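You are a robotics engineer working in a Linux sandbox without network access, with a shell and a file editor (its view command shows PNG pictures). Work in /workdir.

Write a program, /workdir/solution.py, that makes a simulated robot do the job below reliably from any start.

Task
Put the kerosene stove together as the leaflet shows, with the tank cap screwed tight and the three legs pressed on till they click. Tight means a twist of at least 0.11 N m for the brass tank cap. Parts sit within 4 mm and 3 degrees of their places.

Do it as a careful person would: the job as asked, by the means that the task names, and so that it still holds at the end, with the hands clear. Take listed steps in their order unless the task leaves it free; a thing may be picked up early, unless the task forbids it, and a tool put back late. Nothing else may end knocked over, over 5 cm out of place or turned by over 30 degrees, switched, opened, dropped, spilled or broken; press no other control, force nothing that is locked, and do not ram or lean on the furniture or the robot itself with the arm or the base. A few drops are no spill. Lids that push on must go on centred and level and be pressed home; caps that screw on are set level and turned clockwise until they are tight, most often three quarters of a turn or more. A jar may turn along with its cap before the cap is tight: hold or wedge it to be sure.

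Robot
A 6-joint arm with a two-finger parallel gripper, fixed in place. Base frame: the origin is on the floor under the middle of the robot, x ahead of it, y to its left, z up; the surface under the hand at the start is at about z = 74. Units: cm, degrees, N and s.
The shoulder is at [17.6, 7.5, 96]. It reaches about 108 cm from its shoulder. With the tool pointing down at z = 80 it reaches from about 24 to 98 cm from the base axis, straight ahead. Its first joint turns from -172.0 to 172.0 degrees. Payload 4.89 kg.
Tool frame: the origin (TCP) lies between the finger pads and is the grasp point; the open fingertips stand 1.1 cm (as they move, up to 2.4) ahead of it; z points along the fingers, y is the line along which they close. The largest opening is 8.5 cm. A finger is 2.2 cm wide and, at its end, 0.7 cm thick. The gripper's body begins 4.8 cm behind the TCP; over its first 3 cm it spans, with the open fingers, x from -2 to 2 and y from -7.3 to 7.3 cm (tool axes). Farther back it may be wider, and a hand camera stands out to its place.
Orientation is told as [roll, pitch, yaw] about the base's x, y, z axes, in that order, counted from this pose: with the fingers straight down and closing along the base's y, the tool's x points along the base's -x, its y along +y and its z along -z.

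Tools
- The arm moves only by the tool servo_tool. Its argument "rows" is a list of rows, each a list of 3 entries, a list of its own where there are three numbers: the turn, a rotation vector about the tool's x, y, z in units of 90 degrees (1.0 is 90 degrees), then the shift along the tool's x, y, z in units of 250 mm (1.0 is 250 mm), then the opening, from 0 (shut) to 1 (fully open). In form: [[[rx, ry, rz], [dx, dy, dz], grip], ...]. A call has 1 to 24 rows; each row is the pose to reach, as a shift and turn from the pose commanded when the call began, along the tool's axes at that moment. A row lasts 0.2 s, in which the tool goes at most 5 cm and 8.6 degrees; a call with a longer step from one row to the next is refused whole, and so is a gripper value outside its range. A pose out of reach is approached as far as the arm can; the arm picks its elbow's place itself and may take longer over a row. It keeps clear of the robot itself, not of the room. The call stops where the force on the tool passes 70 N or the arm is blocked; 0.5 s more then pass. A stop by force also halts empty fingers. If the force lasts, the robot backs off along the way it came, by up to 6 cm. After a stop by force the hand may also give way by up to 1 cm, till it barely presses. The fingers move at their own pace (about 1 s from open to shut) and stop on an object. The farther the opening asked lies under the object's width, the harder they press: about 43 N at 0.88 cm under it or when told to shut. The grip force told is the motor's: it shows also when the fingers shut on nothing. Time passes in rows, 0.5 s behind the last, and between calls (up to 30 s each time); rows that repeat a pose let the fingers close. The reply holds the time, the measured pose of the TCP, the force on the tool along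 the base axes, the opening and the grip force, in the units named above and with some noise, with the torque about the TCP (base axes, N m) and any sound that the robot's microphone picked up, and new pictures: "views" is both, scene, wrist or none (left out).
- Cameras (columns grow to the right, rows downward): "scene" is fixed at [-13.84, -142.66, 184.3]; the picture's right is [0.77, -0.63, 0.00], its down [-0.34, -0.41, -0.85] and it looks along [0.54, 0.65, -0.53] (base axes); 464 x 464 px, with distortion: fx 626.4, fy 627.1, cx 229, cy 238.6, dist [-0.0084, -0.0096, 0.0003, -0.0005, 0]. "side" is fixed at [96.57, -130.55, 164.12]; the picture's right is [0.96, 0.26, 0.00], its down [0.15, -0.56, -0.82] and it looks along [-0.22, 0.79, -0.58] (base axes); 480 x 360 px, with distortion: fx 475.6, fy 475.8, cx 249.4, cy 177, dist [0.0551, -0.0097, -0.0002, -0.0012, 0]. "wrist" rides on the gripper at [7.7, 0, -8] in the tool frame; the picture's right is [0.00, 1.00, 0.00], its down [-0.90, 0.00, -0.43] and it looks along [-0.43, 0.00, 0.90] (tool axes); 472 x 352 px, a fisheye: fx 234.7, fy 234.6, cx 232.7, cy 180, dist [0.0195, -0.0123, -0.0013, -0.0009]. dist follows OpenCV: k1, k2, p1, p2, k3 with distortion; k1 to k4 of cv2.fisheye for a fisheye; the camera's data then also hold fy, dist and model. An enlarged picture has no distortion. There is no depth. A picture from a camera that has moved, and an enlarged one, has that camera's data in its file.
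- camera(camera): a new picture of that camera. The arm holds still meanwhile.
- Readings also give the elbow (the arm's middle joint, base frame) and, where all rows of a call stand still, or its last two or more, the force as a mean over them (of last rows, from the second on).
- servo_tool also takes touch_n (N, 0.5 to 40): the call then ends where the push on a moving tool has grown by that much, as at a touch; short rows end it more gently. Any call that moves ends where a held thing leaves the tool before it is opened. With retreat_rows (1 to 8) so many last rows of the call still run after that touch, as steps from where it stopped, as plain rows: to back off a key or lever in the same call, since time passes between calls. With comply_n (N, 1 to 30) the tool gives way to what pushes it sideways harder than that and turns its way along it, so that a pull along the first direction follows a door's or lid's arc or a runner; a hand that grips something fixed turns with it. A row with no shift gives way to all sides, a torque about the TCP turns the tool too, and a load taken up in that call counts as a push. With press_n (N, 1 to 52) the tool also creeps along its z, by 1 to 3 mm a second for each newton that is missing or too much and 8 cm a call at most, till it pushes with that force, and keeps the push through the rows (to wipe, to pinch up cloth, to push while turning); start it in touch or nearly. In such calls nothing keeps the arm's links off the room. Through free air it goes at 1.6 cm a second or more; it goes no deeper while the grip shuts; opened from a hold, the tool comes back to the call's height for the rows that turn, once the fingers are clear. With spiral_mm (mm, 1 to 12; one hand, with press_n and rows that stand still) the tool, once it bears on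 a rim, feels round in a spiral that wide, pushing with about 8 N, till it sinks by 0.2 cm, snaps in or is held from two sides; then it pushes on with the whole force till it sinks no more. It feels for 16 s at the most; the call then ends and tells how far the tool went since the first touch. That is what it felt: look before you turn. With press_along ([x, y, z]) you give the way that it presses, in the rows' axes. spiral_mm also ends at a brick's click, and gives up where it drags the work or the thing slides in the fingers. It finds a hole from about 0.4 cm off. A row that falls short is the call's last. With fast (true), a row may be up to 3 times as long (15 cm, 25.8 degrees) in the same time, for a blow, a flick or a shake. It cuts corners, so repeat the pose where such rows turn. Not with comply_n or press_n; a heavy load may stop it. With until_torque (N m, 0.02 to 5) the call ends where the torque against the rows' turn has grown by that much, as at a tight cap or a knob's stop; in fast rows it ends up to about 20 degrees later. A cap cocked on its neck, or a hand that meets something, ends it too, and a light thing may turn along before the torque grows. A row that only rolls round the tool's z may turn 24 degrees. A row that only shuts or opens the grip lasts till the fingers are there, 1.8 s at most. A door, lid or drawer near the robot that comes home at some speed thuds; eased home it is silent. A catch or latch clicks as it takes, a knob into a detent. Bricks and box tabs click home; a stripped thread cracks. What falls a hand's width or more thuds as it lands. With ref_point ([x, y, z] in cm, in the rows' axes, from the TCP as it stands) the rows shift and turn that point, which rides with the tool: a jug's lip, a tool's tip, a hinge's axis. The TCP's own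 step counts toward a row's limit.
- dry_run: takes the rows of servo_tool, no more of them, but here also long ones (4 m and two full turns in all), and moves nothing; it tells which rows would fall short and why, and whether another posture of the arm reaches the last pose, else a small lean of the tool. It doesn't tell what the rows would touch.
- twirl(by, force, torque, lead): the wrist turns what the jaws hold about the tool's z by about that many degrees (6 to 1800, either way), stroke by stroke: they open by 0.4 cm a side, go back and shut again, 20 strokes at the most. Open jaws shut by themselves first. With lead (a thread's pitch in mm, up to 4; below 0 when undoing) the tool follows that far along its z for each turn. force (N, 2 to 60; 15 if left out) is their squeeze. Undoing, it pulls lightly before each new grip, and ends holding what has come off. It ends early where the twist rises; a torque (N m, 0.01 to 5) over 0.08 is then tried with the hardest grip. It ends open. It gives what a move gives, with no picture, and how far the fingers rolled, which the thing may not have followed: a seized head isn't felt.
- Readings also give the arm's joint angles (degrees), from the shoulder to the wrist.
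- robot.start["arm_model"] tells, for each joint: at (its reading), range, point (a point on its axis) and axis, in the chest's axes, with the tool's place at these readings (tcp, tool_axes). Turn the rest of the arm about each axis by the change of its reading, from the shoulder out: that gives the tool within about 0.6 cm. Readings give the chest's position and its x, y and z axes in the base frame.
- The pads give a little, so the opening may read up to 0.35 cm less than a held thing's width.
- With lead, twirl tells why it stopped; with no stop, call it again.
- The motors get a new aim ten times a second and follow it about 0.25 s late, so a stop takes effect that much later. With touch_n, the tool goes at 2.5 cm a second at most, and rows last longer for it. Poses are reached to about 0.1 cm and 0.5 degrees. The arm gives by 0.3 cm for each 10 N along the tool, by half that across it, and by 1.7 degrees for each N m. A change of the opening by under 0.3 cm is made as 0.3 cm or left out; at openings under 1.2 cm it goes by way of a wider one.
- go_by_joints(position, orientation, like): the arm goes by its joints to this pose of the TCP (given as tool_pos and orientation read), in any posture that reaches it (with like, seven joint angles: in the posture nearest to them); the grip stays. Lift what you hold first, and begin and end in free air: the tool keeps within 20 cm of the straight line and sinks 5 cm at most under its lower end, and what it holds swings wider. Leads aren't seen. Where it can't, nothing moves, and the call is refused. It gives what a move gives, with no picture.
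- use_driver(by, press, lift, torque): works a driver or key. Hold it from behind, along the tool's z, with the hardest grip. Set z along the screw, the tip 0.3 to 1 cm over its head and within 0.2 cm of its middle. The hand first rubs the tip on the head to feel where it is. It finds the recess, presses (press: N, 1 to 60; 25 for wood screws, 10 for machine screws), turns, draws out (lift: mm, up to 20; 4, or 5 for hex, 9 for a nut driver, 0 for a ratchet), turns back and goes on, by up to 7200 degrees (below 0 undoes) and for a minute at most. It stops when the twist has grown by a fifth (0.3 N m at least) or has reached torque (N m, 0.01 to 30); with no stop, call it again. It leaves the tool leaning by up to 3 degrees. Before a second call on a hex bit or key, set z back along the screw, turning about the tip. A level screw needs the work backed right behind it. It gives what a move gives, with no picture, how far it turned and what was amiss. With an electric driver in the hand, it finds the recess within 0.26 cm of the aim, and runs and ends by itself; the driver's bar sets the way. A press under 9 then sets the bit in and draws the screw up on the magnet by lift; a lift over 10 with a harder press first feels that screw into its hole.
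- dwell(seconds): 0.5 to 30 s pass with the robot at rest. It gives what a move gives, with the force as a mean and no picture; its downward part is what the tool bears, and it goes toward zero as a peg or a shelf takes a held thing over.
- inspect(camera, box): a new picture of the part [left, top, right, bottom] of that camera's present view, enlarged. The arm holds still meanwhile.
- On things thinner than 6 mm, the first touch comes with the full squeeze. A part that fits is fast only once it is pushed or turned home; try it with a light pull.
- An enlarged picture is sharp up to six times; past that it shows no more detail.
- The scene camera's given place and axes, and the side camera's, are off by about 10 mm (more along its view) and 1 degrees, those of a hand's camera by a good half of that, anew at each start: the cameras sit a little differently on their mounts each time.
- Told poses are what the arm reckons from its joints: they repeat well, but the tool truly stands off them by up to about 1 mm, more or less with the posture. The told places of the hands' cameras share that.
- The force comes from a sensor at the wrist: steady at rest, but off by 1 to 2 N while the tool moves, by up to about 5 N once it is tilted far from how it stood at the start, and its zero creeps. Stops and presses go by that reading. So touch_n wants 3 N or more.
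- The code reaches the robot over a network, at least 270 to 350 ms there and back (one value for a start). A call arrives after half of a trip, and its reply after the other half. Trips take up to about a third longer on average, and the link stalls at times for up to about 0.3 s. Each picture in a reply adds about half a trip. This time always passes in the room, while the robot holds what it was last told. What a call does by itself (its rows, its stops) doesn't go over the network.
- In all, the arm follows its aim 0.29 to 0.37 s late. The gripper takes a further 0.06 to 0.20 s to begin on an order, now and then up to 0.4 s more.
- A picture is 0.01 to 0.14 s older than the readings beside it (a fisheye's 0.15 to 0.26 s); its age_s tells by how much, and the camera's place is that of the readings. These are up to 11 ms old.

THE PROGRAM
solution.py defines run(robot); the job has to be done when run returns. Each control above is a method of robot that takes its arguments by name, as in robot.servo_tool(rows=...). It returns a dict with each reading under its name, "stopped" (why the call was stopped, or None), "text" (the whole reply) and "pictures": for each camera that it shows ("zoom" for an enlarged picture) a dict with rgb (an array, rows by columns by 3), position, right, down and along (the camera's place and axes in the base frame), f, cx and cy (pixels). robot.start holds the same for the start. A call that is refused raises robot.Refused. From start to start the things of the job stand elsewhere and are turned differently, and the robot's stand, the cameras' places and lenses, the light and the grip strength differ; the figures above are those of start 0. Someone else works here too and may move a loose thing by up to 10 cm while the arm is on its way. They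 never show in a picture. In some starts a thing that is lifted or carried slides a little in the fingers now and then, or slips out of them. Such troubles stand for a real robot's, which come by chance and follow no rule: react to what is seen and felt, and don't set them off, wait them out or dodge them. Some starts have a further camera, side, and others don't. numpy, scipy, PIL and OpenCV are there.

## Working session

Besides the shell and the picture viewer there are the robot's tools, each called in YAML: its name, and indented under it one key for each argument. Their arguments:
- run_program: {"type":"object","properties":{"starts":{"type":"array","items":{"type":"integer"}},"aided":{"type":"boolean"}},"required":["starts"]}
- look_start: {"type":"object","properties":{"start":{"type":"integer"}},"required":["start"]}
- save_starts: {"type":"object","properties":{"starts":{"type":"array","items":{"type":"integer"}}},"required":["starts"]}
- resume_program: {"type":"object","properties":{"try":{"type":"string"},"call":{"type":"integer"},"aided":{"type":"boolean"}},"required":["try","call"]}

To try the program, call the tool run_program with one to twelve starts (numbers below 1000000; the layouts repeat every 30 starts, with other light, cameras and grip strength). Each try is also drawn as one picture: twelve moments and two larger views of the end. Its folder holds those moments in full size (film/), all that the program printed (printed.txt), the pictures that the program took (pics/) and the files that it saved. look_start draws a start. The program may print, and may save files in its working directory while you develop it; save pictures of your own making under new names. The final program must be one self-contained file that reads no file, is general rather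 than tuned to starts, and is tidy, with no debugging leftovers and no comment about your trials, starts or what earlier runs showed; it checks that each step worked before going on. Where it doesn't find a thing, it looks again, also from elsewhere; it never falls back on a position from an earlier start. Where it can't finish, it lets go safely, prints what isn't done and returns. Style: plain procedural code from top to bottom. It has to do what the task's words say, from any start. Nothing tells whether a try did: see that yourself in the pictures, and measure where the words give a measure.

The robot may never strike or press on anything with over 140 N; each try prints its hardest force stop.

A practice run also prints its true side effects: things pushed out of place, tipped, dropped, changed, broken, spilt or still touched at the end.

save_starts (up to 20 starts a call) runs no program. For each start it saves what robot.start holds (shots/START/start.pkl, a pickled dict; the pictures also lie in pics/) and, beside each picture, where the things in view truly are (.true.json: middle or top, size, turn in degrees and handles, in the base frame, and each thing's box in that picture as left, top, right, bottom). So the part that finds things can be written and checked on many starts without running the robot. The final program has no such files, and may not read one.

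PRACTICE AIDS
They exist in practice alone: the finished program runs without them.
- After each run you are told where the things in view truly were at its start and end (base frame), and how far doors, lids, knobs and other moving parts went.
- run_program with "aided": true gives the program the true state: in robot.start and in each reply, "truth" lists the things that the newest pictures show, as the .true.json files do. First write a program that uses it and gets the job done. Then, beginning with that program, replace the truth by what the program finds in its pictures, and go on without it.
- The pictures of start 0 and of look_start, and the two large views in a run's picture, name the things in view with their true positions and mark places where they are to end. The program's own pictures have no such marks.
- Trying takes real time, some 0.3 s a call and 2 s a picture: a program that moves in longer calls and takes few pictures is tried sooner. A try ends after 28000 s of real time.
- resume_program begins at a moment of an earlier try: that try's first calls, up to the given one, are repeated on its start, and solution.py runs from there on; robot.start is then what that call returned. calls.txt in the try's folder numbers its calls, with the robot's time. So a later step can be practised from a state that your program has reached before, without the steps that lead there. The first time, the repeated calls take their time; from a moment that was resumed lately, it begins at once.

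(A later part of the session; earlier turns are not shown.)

```bash
cd /workdir/dev; wc -l core.py wrap.py; sed -n 1,520p core.py
```

```text
 1473 core.py
   55 wrap.py
 1528 total
"""Puts the kerosene stove together, guided by the wrist camera and by touch.

Each part has a model of tubes, boxes and painted circles. Parts are found by colour and outline, and their poses are
measured by fitting the model's edges to the picture: on the table, in the fingers and on the stove.
Lengths are in cm, angles in degrees. A part's origin is the middle of its foot.
"""
from types import SimpleNamespace as Record

import cv2
import numpy as np
from scipy import ndimage
from scipy.spatial.transform import Rotation

TABLE = 74.0
TABLE_MIDDLE, TABLE_REACH = np.array([70.0, -5.0, TABLE]), (41, 75)
UP = np.array([0.0, 0.0, 1.0])
FINGERS_DOWN = np.diag([-1.0, 1.0, -1.0])
SHOULDER = np.array([6.0, 0.0, 96.0])
FULL_OPENING = 8.5
LONGEST_STRETCH = 80.3
OFFSETS = np.arange(-20, 20.1, 0.5)
LEGS = ['leg 1', 'leg 2', 'leg 3']
SLEEVES = ['narrow sleeve', 'wide sleeve', 'jacket']
ORDER = ['cap', 'narrow sleeve', 'spreader', 'wide sleeve', 'jacket', *LEGS, 'top ring', 'pan support']

state = Record()


class Retry(Exception):
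    """The present step went wrong and has to begin again."""


class Unfinished(Exception):
    """The job cannot go on."""


# ---------------------------------------------------------------- geometry

def rot(vector):
    return Rotation.from_rotvec(vector, degrees=True).as_matrix()


def rotvec(matrix):
    return Rotation.from_matrix(matrix).as_rotvec(degrees=True)


def spin(angle):
    return rot([0, 0, angle])


def heading(angle):
    return np.array([np.cos(np.radians(angle)), np.sin(np.radians(angle)), 0])


def wrap(angle, period=360):
    return (angle + period / 2) % period - period / 2


def length(vector):
    return float(np.linalg.norm(vector))


def bearing(point):
    return np.degrees(np.arctan2(point[1] - SHOULDER[1], point[0] - SHOULDER[0]))


def lean_of(direction, upright=UP):
    """The rotation vector that takes upright to direction."""
    axis = np.cross(upright, direction)
    return axis * np.degrees(np.arctan2(length(axis), upright @ direction)) / max(length(axis), 1e-9)


def yaw_of(axes):
    return np.degrees(np.arctan2(axes[1, 0] - axes[0, 1], axes[0, 0] + axes[1, 1]))


def tilt_of(thing):
    return length(lean_of(thing.axes[:, 2]))


def around(radius, angles):
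    return [tuple(radius * heading(angle)[:2]) for angle in angles]


def circle(radius, z, x=0, y=0):
    """Points on a level circle, and their outward directions."""
    count = int(min(10 + 22 * radius, 120))
    angles = (np.arange(count) + 0.5) * 2 * np.pi / count
    outward = np.c_[np.cos(angles), np.sin(angles), np.zeros(count)]
    return [x, y, z] + radius * outward, outward


# ---------------------------------------------------------------- models of the parts

def model(tubes=(), marks=(), boxes=(), bulk=(), **facts):
    """tubes and bulk: (inner, outer, low, high[, x, y]); marks: (radius, z[, x, y]); boxes: (middle, half sizes).

    Edge points carry their tangent and the normals of the two faces that meet there.
    """
    tubes, bulk = (np.array([(*tube, 0, 0)[:6] for tube in some]).reshape(-1, 6) for some in (tubes, [*tubes, *bulk]))
    edges = []
    for inner, outer, low, high, x, y in tubes:
        for radius, side in [(outer, 1), (inner, -1)] if inner else [(outer, 1)]:
            points, outward = circle(radius, low, x, y)
            tangents = np.cross(UP, outward)
            edges.append((points, tangents, side * outward, -UP))
            edges.append((points + (high - low) * UP, tangents, -UP if inner else outward, UP))
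    for mark in marks:
        points, outward = circle(*mark)
        edges.append((points, np.cross(UP, outward), UP, -UP))
    for middle, half in boxes:
        for axis in range(3):
            along, a, b = np.roll(np.diag(half), axis, 0)
            steps = np.linspace(-0.95, 0.95, int(5 * along.sum()) + 1)[:, None]
            for p, q in ((a, b), (a, -b), (-a, b), (-a, -b)):
                edges.append((middle + p + q + steps * along, along / along.sum(), p, q))
    return Record(tubes=tubes, bulk=bulk, edges=np.hstack([np.broadcast_arrays(*edge) for edge in edges]),
                  height=bulk[:, 3].max(), radius=(bulk[:, 1] + np.hypot(*bulk[:, 4:].T)).max(), **facts)


STUDS = around(10.8, (0, 120, 240))
NECK = around(10.4, [190])[0]
PEGS = [(x, 0, 1.4) for x in (-5.8, 0, 5.8)]

# period: the turn after which a part looks the same (0 if round). skin: circles (radius, z) that show its colour.
# rims: circles that show as edges from afar.
MODELS = {
    'tank': model(
        tubes=[(0, 12.48, 0, 4.5), (0, 6.83, 9.45, 10.2), (0, 1.0, 5, 7.3, *NECK)],
        marks=[(3.89, 10.15), (2.96, 10.2), (0.75, 7.65, *NECK)] + [(0.28, 6.55, *p) for p in STUDS]
        + [(0.28, 10.4, *p) for p in around(4.2, range(18, 360, 36))],
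        bulk=[(0, 2, 5, 8, *radius * heading(145)[:2]) for radius in (7, 9.5, 12)],
        period=360, colour='green', skin=[(10, 5), (11.7, 4)], rims=[(6.83, 10.2), (3.89, 10.2), (2.96, 10.2)]),
    'cap': model(
        tubes=[(0, 1.44, 0.05, 1.48)], marks=[(1.03, 0.05)],
        period=0, colour='brass', skin=[(0.4, 1.4), (1, 0.8)], rims=[(1.44, 1.4), (1.44, 0)]),
    'narrow sleeve': model(
        tubes=[(3.27, 3.58, 0, 6.6)],
        period=0, colour='brown', skin=[(3.4, 6.6), (3.4, 3)], rims=[(3.58, 6.6), (3.27, 6.6)]),
    'spreader': model(
        tubes=[(0, 3.67, 0.63, 0.8), (0, 0.68, 0.8, 2.05)],
        marks=[(0.26, 0.8, *p) for p in around(2.13, range(0, 360, 45))], bulk=[(0, 3, 0, 0.63)],
        period=45, colour='speck', skin=[(2.13, 0.8)], rims=[(3.67, 0.7)]),
    'wide sleeve': model(
        tubes=[(4.77, 5.08, 0, 8.2)],
        period=0, colour='grey', skin=[(4.9, 6), (4.9, 2)], rims=[(4.77, 8.2), (5, 0)]),
    'jacket': model(
        tubes=[(5.97, 6.28, 0, 9.8)],
        period=0, colour='blue', skin=[(6.1, 9), (6.1, 3)], rims=[(6.28, 9.8), (6.1, 0)]),
    'board': model(
        boxes=[([0, 0, 0.68], [8.48, 2.98, 0.68])], bulk=[(0, 3.6, 0, 1.4, x, 0) for x in (-6, -2, 2, 6)],
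        period=180, colour='wood', skin=[(1.2, 1.3), (2.5, 1.3), (5, 1.3), (8, 1.3)], rims=[]),
    'leg': model(
        tubes=[(0, 0.725, 0, 12.87), (0, 0.92, 12.87, 13.17), (0, 0.39, 13.17, 14.2)],
        period=0, colour=None, skin=[], rims=[]),
    'top ring': model(
        tubes=[(7.03, 12.2, 0, 0.3), (6.78, 7.03, 0, 1.7)], marks=[(0.565, 0.15, *p) for p in STUDS],
        period=120, colour='green', skin=[(8, 0.3), (11.5, 0.3)], rims=[(12.2, 0.3), (6.78, 0)]),
    'pan support': model(
        tubes=[(7.26, 7.95, 0, 0.53)], boxes=[([0, 0, 2.5], [9.3, 0.16, 0.66]), ([0, 0, 2.5], [0.16, 9.3, 0.66])],
        bulk=[(0, 9.3, 0, 3.2)],
        period=90, colour='black', skin=[(7.6, 0.4)], rims=[(7.95, 0.5), (7.26, 0)]),
}

# Lowest and highest (brightness, red / green, blue / green) with the table top taken as white,
# and the share of a part's skin that usually shows the colour.
COLOURS = {
    'green': ((0.1, 0, 0.3), (1.2, 0.7, 0.95), 0.85),
    'blue': ((0.05, 0, 1.3), (1.2, 1.1, 9), 0.85),
    'brass': ((0.25, 0.9, 0), (2, 1.8, 0.52), 0.85),
    'wood': ((0.25, 1.28, 0.48), (1, 1.8, 0.8), 0.4),
    'brown': ((0.05, 1.1, 0.5), (0.8, 1.9, 0.95), 0.85),
    'grey': ((0.1, 0.88, 0.88), (0.8, 1.08, 1.17), 0.75),
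    'speck': ((0, 0.8, 0.8), (0.8, 1.15, 1.25), 0.25),
    'black': ((0, 0.8, 0.65), (0.45, 1.25, 1.2), 0.8),
    'steel': ((0.1, 0.85, 0.85), (3, 1.12, 1.2), 0.8),
    'table': ((0.4, 0.9, 0.85), (3, 1.1, 1.15), 1),
}


def handling(wall, tip, width, approach, release, seat, lead, slack):
    """wall: radius of the wall that is pinched (0: gripped across the middle); tip: fingertips' height over the foot;
    width, approach, release: openings; seat: the foot's height over the table when fitted; lead: the height over the
    seat from which the part is lined up; slack: the height over the seat under which it has found its way in.
    """
    return Record(wall=wall, tip=tip, width=width, approach=approach, release=release, seat=seat, lead=lead, slack=slack)


HANDLING = {
    'cap': handling(0, 0.32, 2.88, 5.0, 5.0, 6.85, 3.5, 0.4),
    'narrow sleeve': handling(0, 3.0, 7.16, 8.5, 8.5, 9.4, 2.5, 0.4),
    'spreader': handling(0, 1.03, 1.35, 4.0, 3.5, 15.4, 2.5, 0.4),
    'wide sleeve': handling(4.94, 6.85, 0.35, 2.4, 1.6, 9.4, 2.5, 0.4),
    'jacket': handling(6.14, 8.35, 0.35, 2.4, 1.6, 9.4, 2.5, 0.4),
    'leg': handling(0, 8.7, 1.6, 4.0, 4.0, 5.1, 4.5, 0.7),
    'top ring': handling(6.85, 0.55, 0.3, 1.8, 1.4, 18.2, 2.5, 0.8),
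    'pan support': handling(0, 0.6, 2.69, 4.5, 4.0, 18.5, 2.5, 0.4),
}


def new_thing(name, pos, axes=np.eye(3)):
    kind = name.rstrip(' 123')
    return Record(name=name, kind=kind, model=MODELS[kind], handling=HANDLING.get(kind),
                  pos=np.array(pos, float), axes=axes, fitted=name == 'tank')


def others(name):
    return [thing for thing in state.things.values() if thing.name != name]


def stove():
    return [thing for thing in state.things.values() if thing.fitted]


def corners_of(thing):
    """Points that span the room a thing takes."""
    rings = [circle(outer, z, x, y)[0][::3] for _, outer, low, high, x, y in thing.model.bulk for z in (low, high)]
    return thing.pos + np.vstack(rings) @ thing.axes.T


def middle_of(thing):
    return thing.pos + thing.axes[:, 2] * thing.model.bulk[0, 2:4].mean()


def pillars(thing):
    """Upright cylinders (x, y, radius, bottom, top) that cover a thing."""
    _, outer, low, high, x, y = thing.model.bulk.T
    middles = thing.pos + np.c_[x, y, (low + high) / 2] @ thing.axes.T
    slant = length(thing.axes[:2, 2])
    half = abs(thing.axes[2, 2]) * (high - low) / 2 + slant * outer
    return np.c_[middles[:, :2], outer + slant * (high - low) / 2, middles[:, 2] - half, middles[:, 2] + half]


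def shift_things(things, shift, turn=np.eye(3), pivot=np.zeros(3)):
    for thing in things:
        thing.pos, thing.axes = pivot + turn @ (thing.pos - pivot) + shift, turn @ thing.axes


def variant(thing, shift=0, turn=np.eye(3)):
    """A copy of a thing, turned about its middle and shifted."""
    copy = new_thing(thing.name, thing.pos, thing.axes)
    shift_things([copy], shift, turn, middle_of(thing))
    return copy


def upended(thing):
    return variant(thing, turn=rot(180 * thing.axes[:, 0]))


def settled(thing, tilt):
    """A copy of a thing that rests on the table with this tilt."""
    lean = lean_of(thing.axes[:, 2] + 1e-5 * thing.axes[:, 0])
    copy = variant(thing, turn=rot(lean * (tilt / length(lean) - 1)))
    return variant(copy, (TABLE - corners_of(copy)[:, 2].min()) * UP)


# ---------------------------------------------------------------- pictures

def make_view(picture):
    left, _, right = np.linalg.svd(np.array([picture['right'], picture['down'], picture['along']]).T)
    return Record(image=cv2.GaussianBlur(picture['rgb'].astype(np.float32), (0, 0), 0.7),
                  place=np.array(picture['position'], float), axes=left @ right,
                  focal=np.array([picture['f'], picture.get('fy', picture['f'])]),
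                  middle=np.array([picture['cx'], picture['cy']]),
                  fisheye=picture['dist'] if picture.get('model') == 'fisheye' else None,
                  hand_pos=state.pos, hand_axes=state.axes, opening=state.reply['opening'], tints={})


def eye_of(view):
    """The camera's place, corrected by how it was found to sit on its mount."""
    return view.place + view.axes @ state.mount[:3]


def project(view, points):
    local = (points - eye_of(view)) @ (view.axes @ rot(state.mount[3:]))
    if view.fisheye is None:
        scale = 1 / np.maximum(local[..., 2], 0.5)
    else:
        off_axis = np.hypot(local[..., 0], local[..., 1]) + 1e-9
        angle = np.minimum(np.arctan2(off_axis, local[..., 2]), 1.3)
        scale = angle * np.polyval([*view.fisheye[::-1], 1], angle ** 2) / off_axis
    return local[..., :2] * scale[..., None] * view.focal + view.middle


def sample(image, pixels):
    """The image's values at a list or a grid of pixels; zero outside it."""
    values = cv2.remap(image, pixels.astype(np.float32).reshape(len(pixels), -1, 2), None, cv2.INTER_LINEAR)
    return values.reshape(pixels.shape[:-1] + image.shape[2:])


def fingertip(opening):
    """How far the fingertips stand ahead of the TCP."""
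    return 2.43 - 1.29 * (opening / FULL_OPENING) ** 2


def cover(mask, view, points):
    pixels = np.clip(project(view, points), -3000, 3000).round().astype(np.int32)
    cv2.fillConvexPoly(mask, cv2.convexHull(pixels), 0)


def clear_mask(view):
    """One where the picture shows the room, zero on the gripper and outside the lens."""
    mask = np.ones(view.image.shape[:2], np.uint8)
    if view.fisheye is not None:
        mask = cv2.circle(0 * mask, [int(c) for c in view.middle], int(1.03 * view.focal[0]), 1, -1)
    gap, tip = view.opening / 2, fingertip(view.opening)
    finger = 1.1, [(gap + 0.1, tip - 0.2), (gap + 0.7, tip - 0.2), (gap + 0.1, tip - 5), (gap + 2, tip - 5)]
    linkage = 1.5, [(gap + 0.5, tip - 4.8), (gap + 2.8, tip - 4.6), (7.3, -6), (7.3, -9), (gap / 3 + 0.6, -7)]
    palm = 3.6, [(0, -6.3), (5, -6.3), (0, -10), (5, -10)]
    for side in (1, -1):
        for depth, profile in (finger, linkage, palm):
            points = np.array([(x, side * y, z) for y, z in profile for x in (-depth, depth)])
            cover(mask, view, view.hand_pos + points @ view.hand_axes.T)
    return cv2.erode(mask, np.ones((5, 5), np.uint8), borderValue=0)


def hidden(points, eye, thing, margin):
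    """Which points lie behind the thing's tubes, grown by margin. A thing's own points take a margin below zero."""
    start, end = (points - thing.pos) @ thing.axes, (eye - thing.pos) @ thing.axes
    ray = (end - start)[:, None]
    inner, outer, low, high = thing.model.tubes[:, :4].T
    flat = start[:, None, :2] - thing.model.tubes[:, 4:]
    levels = (np.array([low - margin, high + margin])[:, None] - start[:, 2:]) / (ray[..., 2] + 1e-9)
    first, last = np.clip(np.sort(levels, 0), 0, 1)
    nearest = np.clip(-(flat * ray[..., :2]).sum(2) / ((ray[..., :2] ** 2).sum(2) + 1e-9), first, last)
    radii = np.linalg.norm(flat + np.array([nearest, first, last])[..., None] * ray[..., :2], axis=3)
    crossed = (last > first) & (radii[0] < outer + margin) & (radii.max(0) > inner - margin)
    sunk_in = (first == 0) & (radii[1] < outer + margin) & (radii[1] > inner - margin)
    return (crossed & ~(sunk_in & (margin < 0))).any(1)


def in_sight(points, view, mask, things):
    """Which points are covered neither by the gripper nor by these things."""
    seen = sample(mask, project(view, points)) > 0
    for other in things:
        seen &= ~hidden(points, eye_of(view), other, 0.1)
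    return seen


def tint(view, colour):
    """One where the picture has this colour. A speck is a small dark spot on a bright ground."""
    if colour not in view.tints:
        pixels = view.image[::4, ::4].reshape(-1, 3)
        pale = pixels[(pixels.min(1) > 0.65 * pixels.max(1)) & (pixels.max(1) > 70)]
        rgb = view.image / (np.median(pale, 0) if len(pale) > 50 else 170) + 0.02
        brightness = rgb.mean(2)
        if colour == 'speck':
            ground = cv2.morphologyEx(brightness, cv2.MORPH_CLOSE, np.ones((11, 11)))
            brightness = np.where(ground > 0.55, brightness / ground, 1)
        traits = np.dstack([brightness, rgb[..., 0] / rgb[..., 1], rgb[..., 2] / rgb[..., 1]])
        low, high, _ = COLOURS[colour]
        view.tints[colour] = ((traits >= low) & (traits <= high)).all(2).astype(np.float32)
    return view.tints[colour]


# ---------------------------------------------------------------- fitting models to pictures

def outline(thing, view, mask):
    """The visible edge points of a thing, and their tangents."""
    eye = (eye_of(view) - thing.pos) @ thing.axes
    points, tangents, face, other_face = thing.model.edges
    on_contour = (face * (eye - points)).sum(1) * (other_face * (eye - points)).sum(1) < 0
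    points, tangents = [points[on_contour]], [tangents[on_contour]]
    for _, outer, low, high, x, y in thing.model.tubes:
        dx, dy = eye[:2] - (x, y)
        if np.hypot(dx, dy) > 1.05 * outer and high - low > 0.9:
            heights = np.arange(low + 0.2, high - 0.1, 0.3)[:, None]
            for side in (1, -1):
                angle = np.arctan2(dy, dx) + side * np.arccos(outer / np.hypot(dx, dy))
                points.append([x + outer * np.cos(angle), y + outer * np.sin(angle), 0] + heights * UP)
                tangents.append(np.ones_like(heights) * UP)
    points, tangents = thing.pos + np.vstack(points) @ thing.axes.T, np.vstack(tangents) @ thing.axes.T
    seen = in_sight(points, view, mask, others(thing.name)) & ~hidden(points, eye_of(view), thing, -0.03)
    return points[seen], tangents[seen]


def evidence(things, view):
    """Looks across the things' outlines for edges in the picture.

    For each outline point: its place, the pixels it moves across the outline per cm of shift, and for each of OFFSETS
    the strength and the exact offset of the edge that lies there.
    """
    mask = clear_mask(view)
    points, tangents = (np.vstack(part) for part in zip(*(outline(thing, view, mask) for thing in things)))
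    if not len(points):
        return points, points, np.zeros((0, len(OFFSETS))), np.zeros((0, len(OFFSETS)))
    pixels = project(view, points)
    along = project(view, points + 0.01 * tangents) - pixels
    along /= np.linalg.norm(along, axis=1, keepdims=True) + 1e-12
    across = along[:, ::-1] * [1, -1]
    pull = np.stack([100 * ((project(view, points + 0.01 * unit) - pixels) * across).sum(1) for unit in np.eye(3)], 1)
    line = pixels[:, None] + OFFSETS[:, None] * across[:, None]
    a, b, c, d = (sample(view.image, line + 0.72 * (i * across + j * along)[:, None]) for i in (1, -1) for j in (1, -1))
    step, drift = np.linalg.norm(a + b - c - d, axis=2) / 2, np.linalg.norm(a - b + c - d, axis=2) / 2
    contrast = step / ((a + b + c + d).mean(2) / 4 + 40)
    before, after = np.roll(step, 1, 1), np.roll(step, -1, 1)
    peak = (step > before) & (step >= after) & (sample(mask, line) > 0) & (np.abs(OFFSETS) < OFFSETS[-1])
    strength = peak * contrast ** 2 / (contrast ** 2 + 0.12 ** 2) * (step ** 2 / (step ** 2 + drift ** 2 + 1e-6)) ** 3
    where = OFFSETS + peak * 0.25 * (before - after) / np.minimum(before + after - 2 * step, -1e-6)
    return points, pull, strength, where


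def blurred(table, width):
    bell = np.exp(-0.5 * (OFFSETS[np.abs(OFFSETS) < 3 * width] / width) ** 2)
    return ndimage.correlate1d(table, bell, axis=1, mode='constant')


def support(things, views):
    """The share of the things' visible outline that lies on edges in the pictures."""
    strength = np.vstack([evidence(things, view)[2] for view in views])
    return float(np.minimum(strength @ np.exp(-0.5 * OFFSETS ** 2), 1).sum() / (len(strength) + 5))


def fit(things, views, spread, pivot=None, frame=np.eye(3), mount_spread=(0,) * 6):
    """Moves the things as one body till their outlines lie on the pictures' edges, and returns their support.

    spread tells how far off they may be: three shifts and three turns about pivot, in the axes of frame.
    mount_spread tells the same for the camera on its mount. Many guesses are refined at once and the best is kept.
    """
    spread = np.r_[spread, mount_spread].astype(float)
    poses, mount = [(thing.pos, thing.axes) for thing in things], state.mount
    pivot = things[0].pos if pivot is None else pivot
    best = np.zeros(12)
    for count, scatter, widths in ((100, 1, (3, 3, 2, 2, 1.4, 1.4, 1, 1)), (20, 0.2, (2, 1.4, 1.4, 1, 1, 0.8, 0.8)),
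                                   (1, 0, (0.8,) * 4)):
        rows = []
        for view in views:
            points, pull, strength, where = evidence(things, view)
            slopes = np.c_[pull @ frame, np.radians(np.cross(points - pivot, pull)) @ frame,
                           -pull @ view.axes, -np.radians(np.cross(points - eye_of(view), pull)) @ view.axes]
            rows.append((slopes * spread, strength, where))
        slopes, strength, where = (np.vstack(part) for part in zip(*rows))
        if len(slopes) < 12:
            return 0.0
        guesses = best + scatter * np.random.default_rng(0).normal(size=(count, 12)) * (spread > 0)
        guesses[0] = best
        each = np.arange(len(slopes))
        products = (slopes[:, :, None] * slopes[:, None]).reshape(-1, 144)
        for width in widths:
            moved = (guesses - best) @ slopes.T
            cells = np.clip(np.round(2 * (moved - OFFSETS[0])).astype(int), 0, len(OFFSETS) - 1)
            near = blurred(strength, width)[each, cells] * (np.abs(moved) < OFFSETS[-1])
            wanted = blurred(strength * where, width)[each, cells] / (near + 1e-9) + slopes @ best
            weights = near / (near + 0.3) / width ** 2
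            merits = np.minimum(near, 1).sum(1) - (guesses ** 2).sum(1)
            normal = (weights @ products).reshape(-1, 12, 12) + np.eye(12)
            guesses = np.linalg.solve(normal, ((weights * wanted) @ slopes)[..., None])[..., 0]
        best = guesses[np.argmax(merits)]
        change = best * spread
        for thing, (thing.pos, thing.axes) in zip(things, poses):
            shift_things([thing], frame @ change[:3], rot(frame @ change[3:6]), pivot)
        state.mount = mount + change[6:]
    return support(things, views)


def scan_yaw(things, views, period):
    """Turns the things about the first one's axis to the angle that suits the pictures best."""
    count = int(max(9, period / 2.5))
    step, merits = things[0].axes[:, 2] * period / count, []
    for _ in range(count):
        merits.append(support(things, views))
        shift_things(things, 0, rot(step), things[0].pos)
    shift_things(things, 0, rot(step * (np.argmax(merits) - count)), things[0].pos)


def colour_share(points, views, colour, covers):
    """How much of the colour the points show where nothing covers them, as a share of what is usual."""
    hits = np.concatenate([
        sample(tint(view, colour), project(view, points))[in_sight(points, view, clear_mask(view), covers)]
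        for view in views])
    return (hits.sum() + 0.5) / (len(hits) * COLOURS[colour][2] + 1)


def colour_of(thing):
    """Bare steel shows its usual shade and pattern only while the part stands upright."""
    return 'steel' if thing.model.colour in ('grey', 'speck') and thing.name in state.handled else thing.model.colour


def has_its_colour(thing, views):
    if not thing.model.skin:
        return True
    points = thing.pos + np.vstack([circle(*ring)[0] for ring in thing.model.skin]) @ thing.axes.T
    return colour_share(points, views, colour_of(thing), others(thing.name)) > 0.55


# ---------------------------------------------------------------- searching pictures for parts that stand on the table

def likely_places(name, form, views, middle, reach):
    """Up to four places, within reach of middle and at its height, where the pictures show this colour and rims."""
    cell = 0.35
    halo = [(3.1, 0.8)] if form.colour == 'speck' else [(max(form.skin + form.rims)[0] + 2, form.skin[0][1])]
    half = int((halo[0][0] + 1) / cell) + 2
    xs, ys = (cell * np.arange(-int(r / cell) - half, int(r / cell) + half + 1) for r in reach)
    grid = np.dstack(np.broadcast_arrays(xs[:, None], ys, 0)) + middle
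    dx, dy = cell * np.mgrid[-half:half + 1, -half:half + 1]
    twice = 2 * np.arctan2(dy, dx)
    sums, totals = np.zeros((2, 3, *grid.shape[:2]))
    for view in views:
        mask = clear_mask(view)
        for other in others(name):
            if other.model.tubes.size and other.pos[2] + other.model.height > middle[2]:
                cover(mask, view, corners_of(other))
        nearness = 1 / (1 + (np.linalg.norm(grid - eye_of(view), axis=2).astype(np.float32) / 48) ** 6)
        planes = {z: project(view, grid + z * UP) for z in {z for _, z in form.skin + form.rims}}
        for index, rings in enumerate((form.skin, halo, form.rims)):
            for radius, z in rings:
                weights = sample(mask, planes[z]) * nearness
                ring = np.exp(-0.5 * ((np.hypot(dx, dy) - radius) / 0.25) ** 2)
                ring /= ring.sum()
                totals[index] += cv2.filter2D(weights, -1, ring)
                if rings is form.rims:
                    gx, gy = np.gradient(np.log(sample(view.image, planes[z]) + 40), axis=(0, 1))
                    weights /= (gx * gx + gy * gy).sum(2) + 0.01
                    sums[index] += cv2.filter2D(weights * (gx * gx - gy * gy).sum(2), -1, ring * np.cos(twice))
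                    sums[index] += cv2.filter2D(weights * (2 * gx * gy).sum(2), -1, ring * np.sin(twice))
                else:
                    sums[index] += cv2.filter2D(weights * sample(tint(view, form.colour), planes[z]), -1, ring)
    inside, outside, edged = (sums / (totals + [[[0.3]], [[0.05]], [[0.3]]]))[:, half:-half, half:-half]
    merit = np.maximum(inside - 0.7 * outside, 0) * (np.maximum(edged, 0) if form.rims else 1)
    peaks = np.argwhere((merit == ndimage.maximum_filter(merit, 11)) & (merit > 0.01))
```

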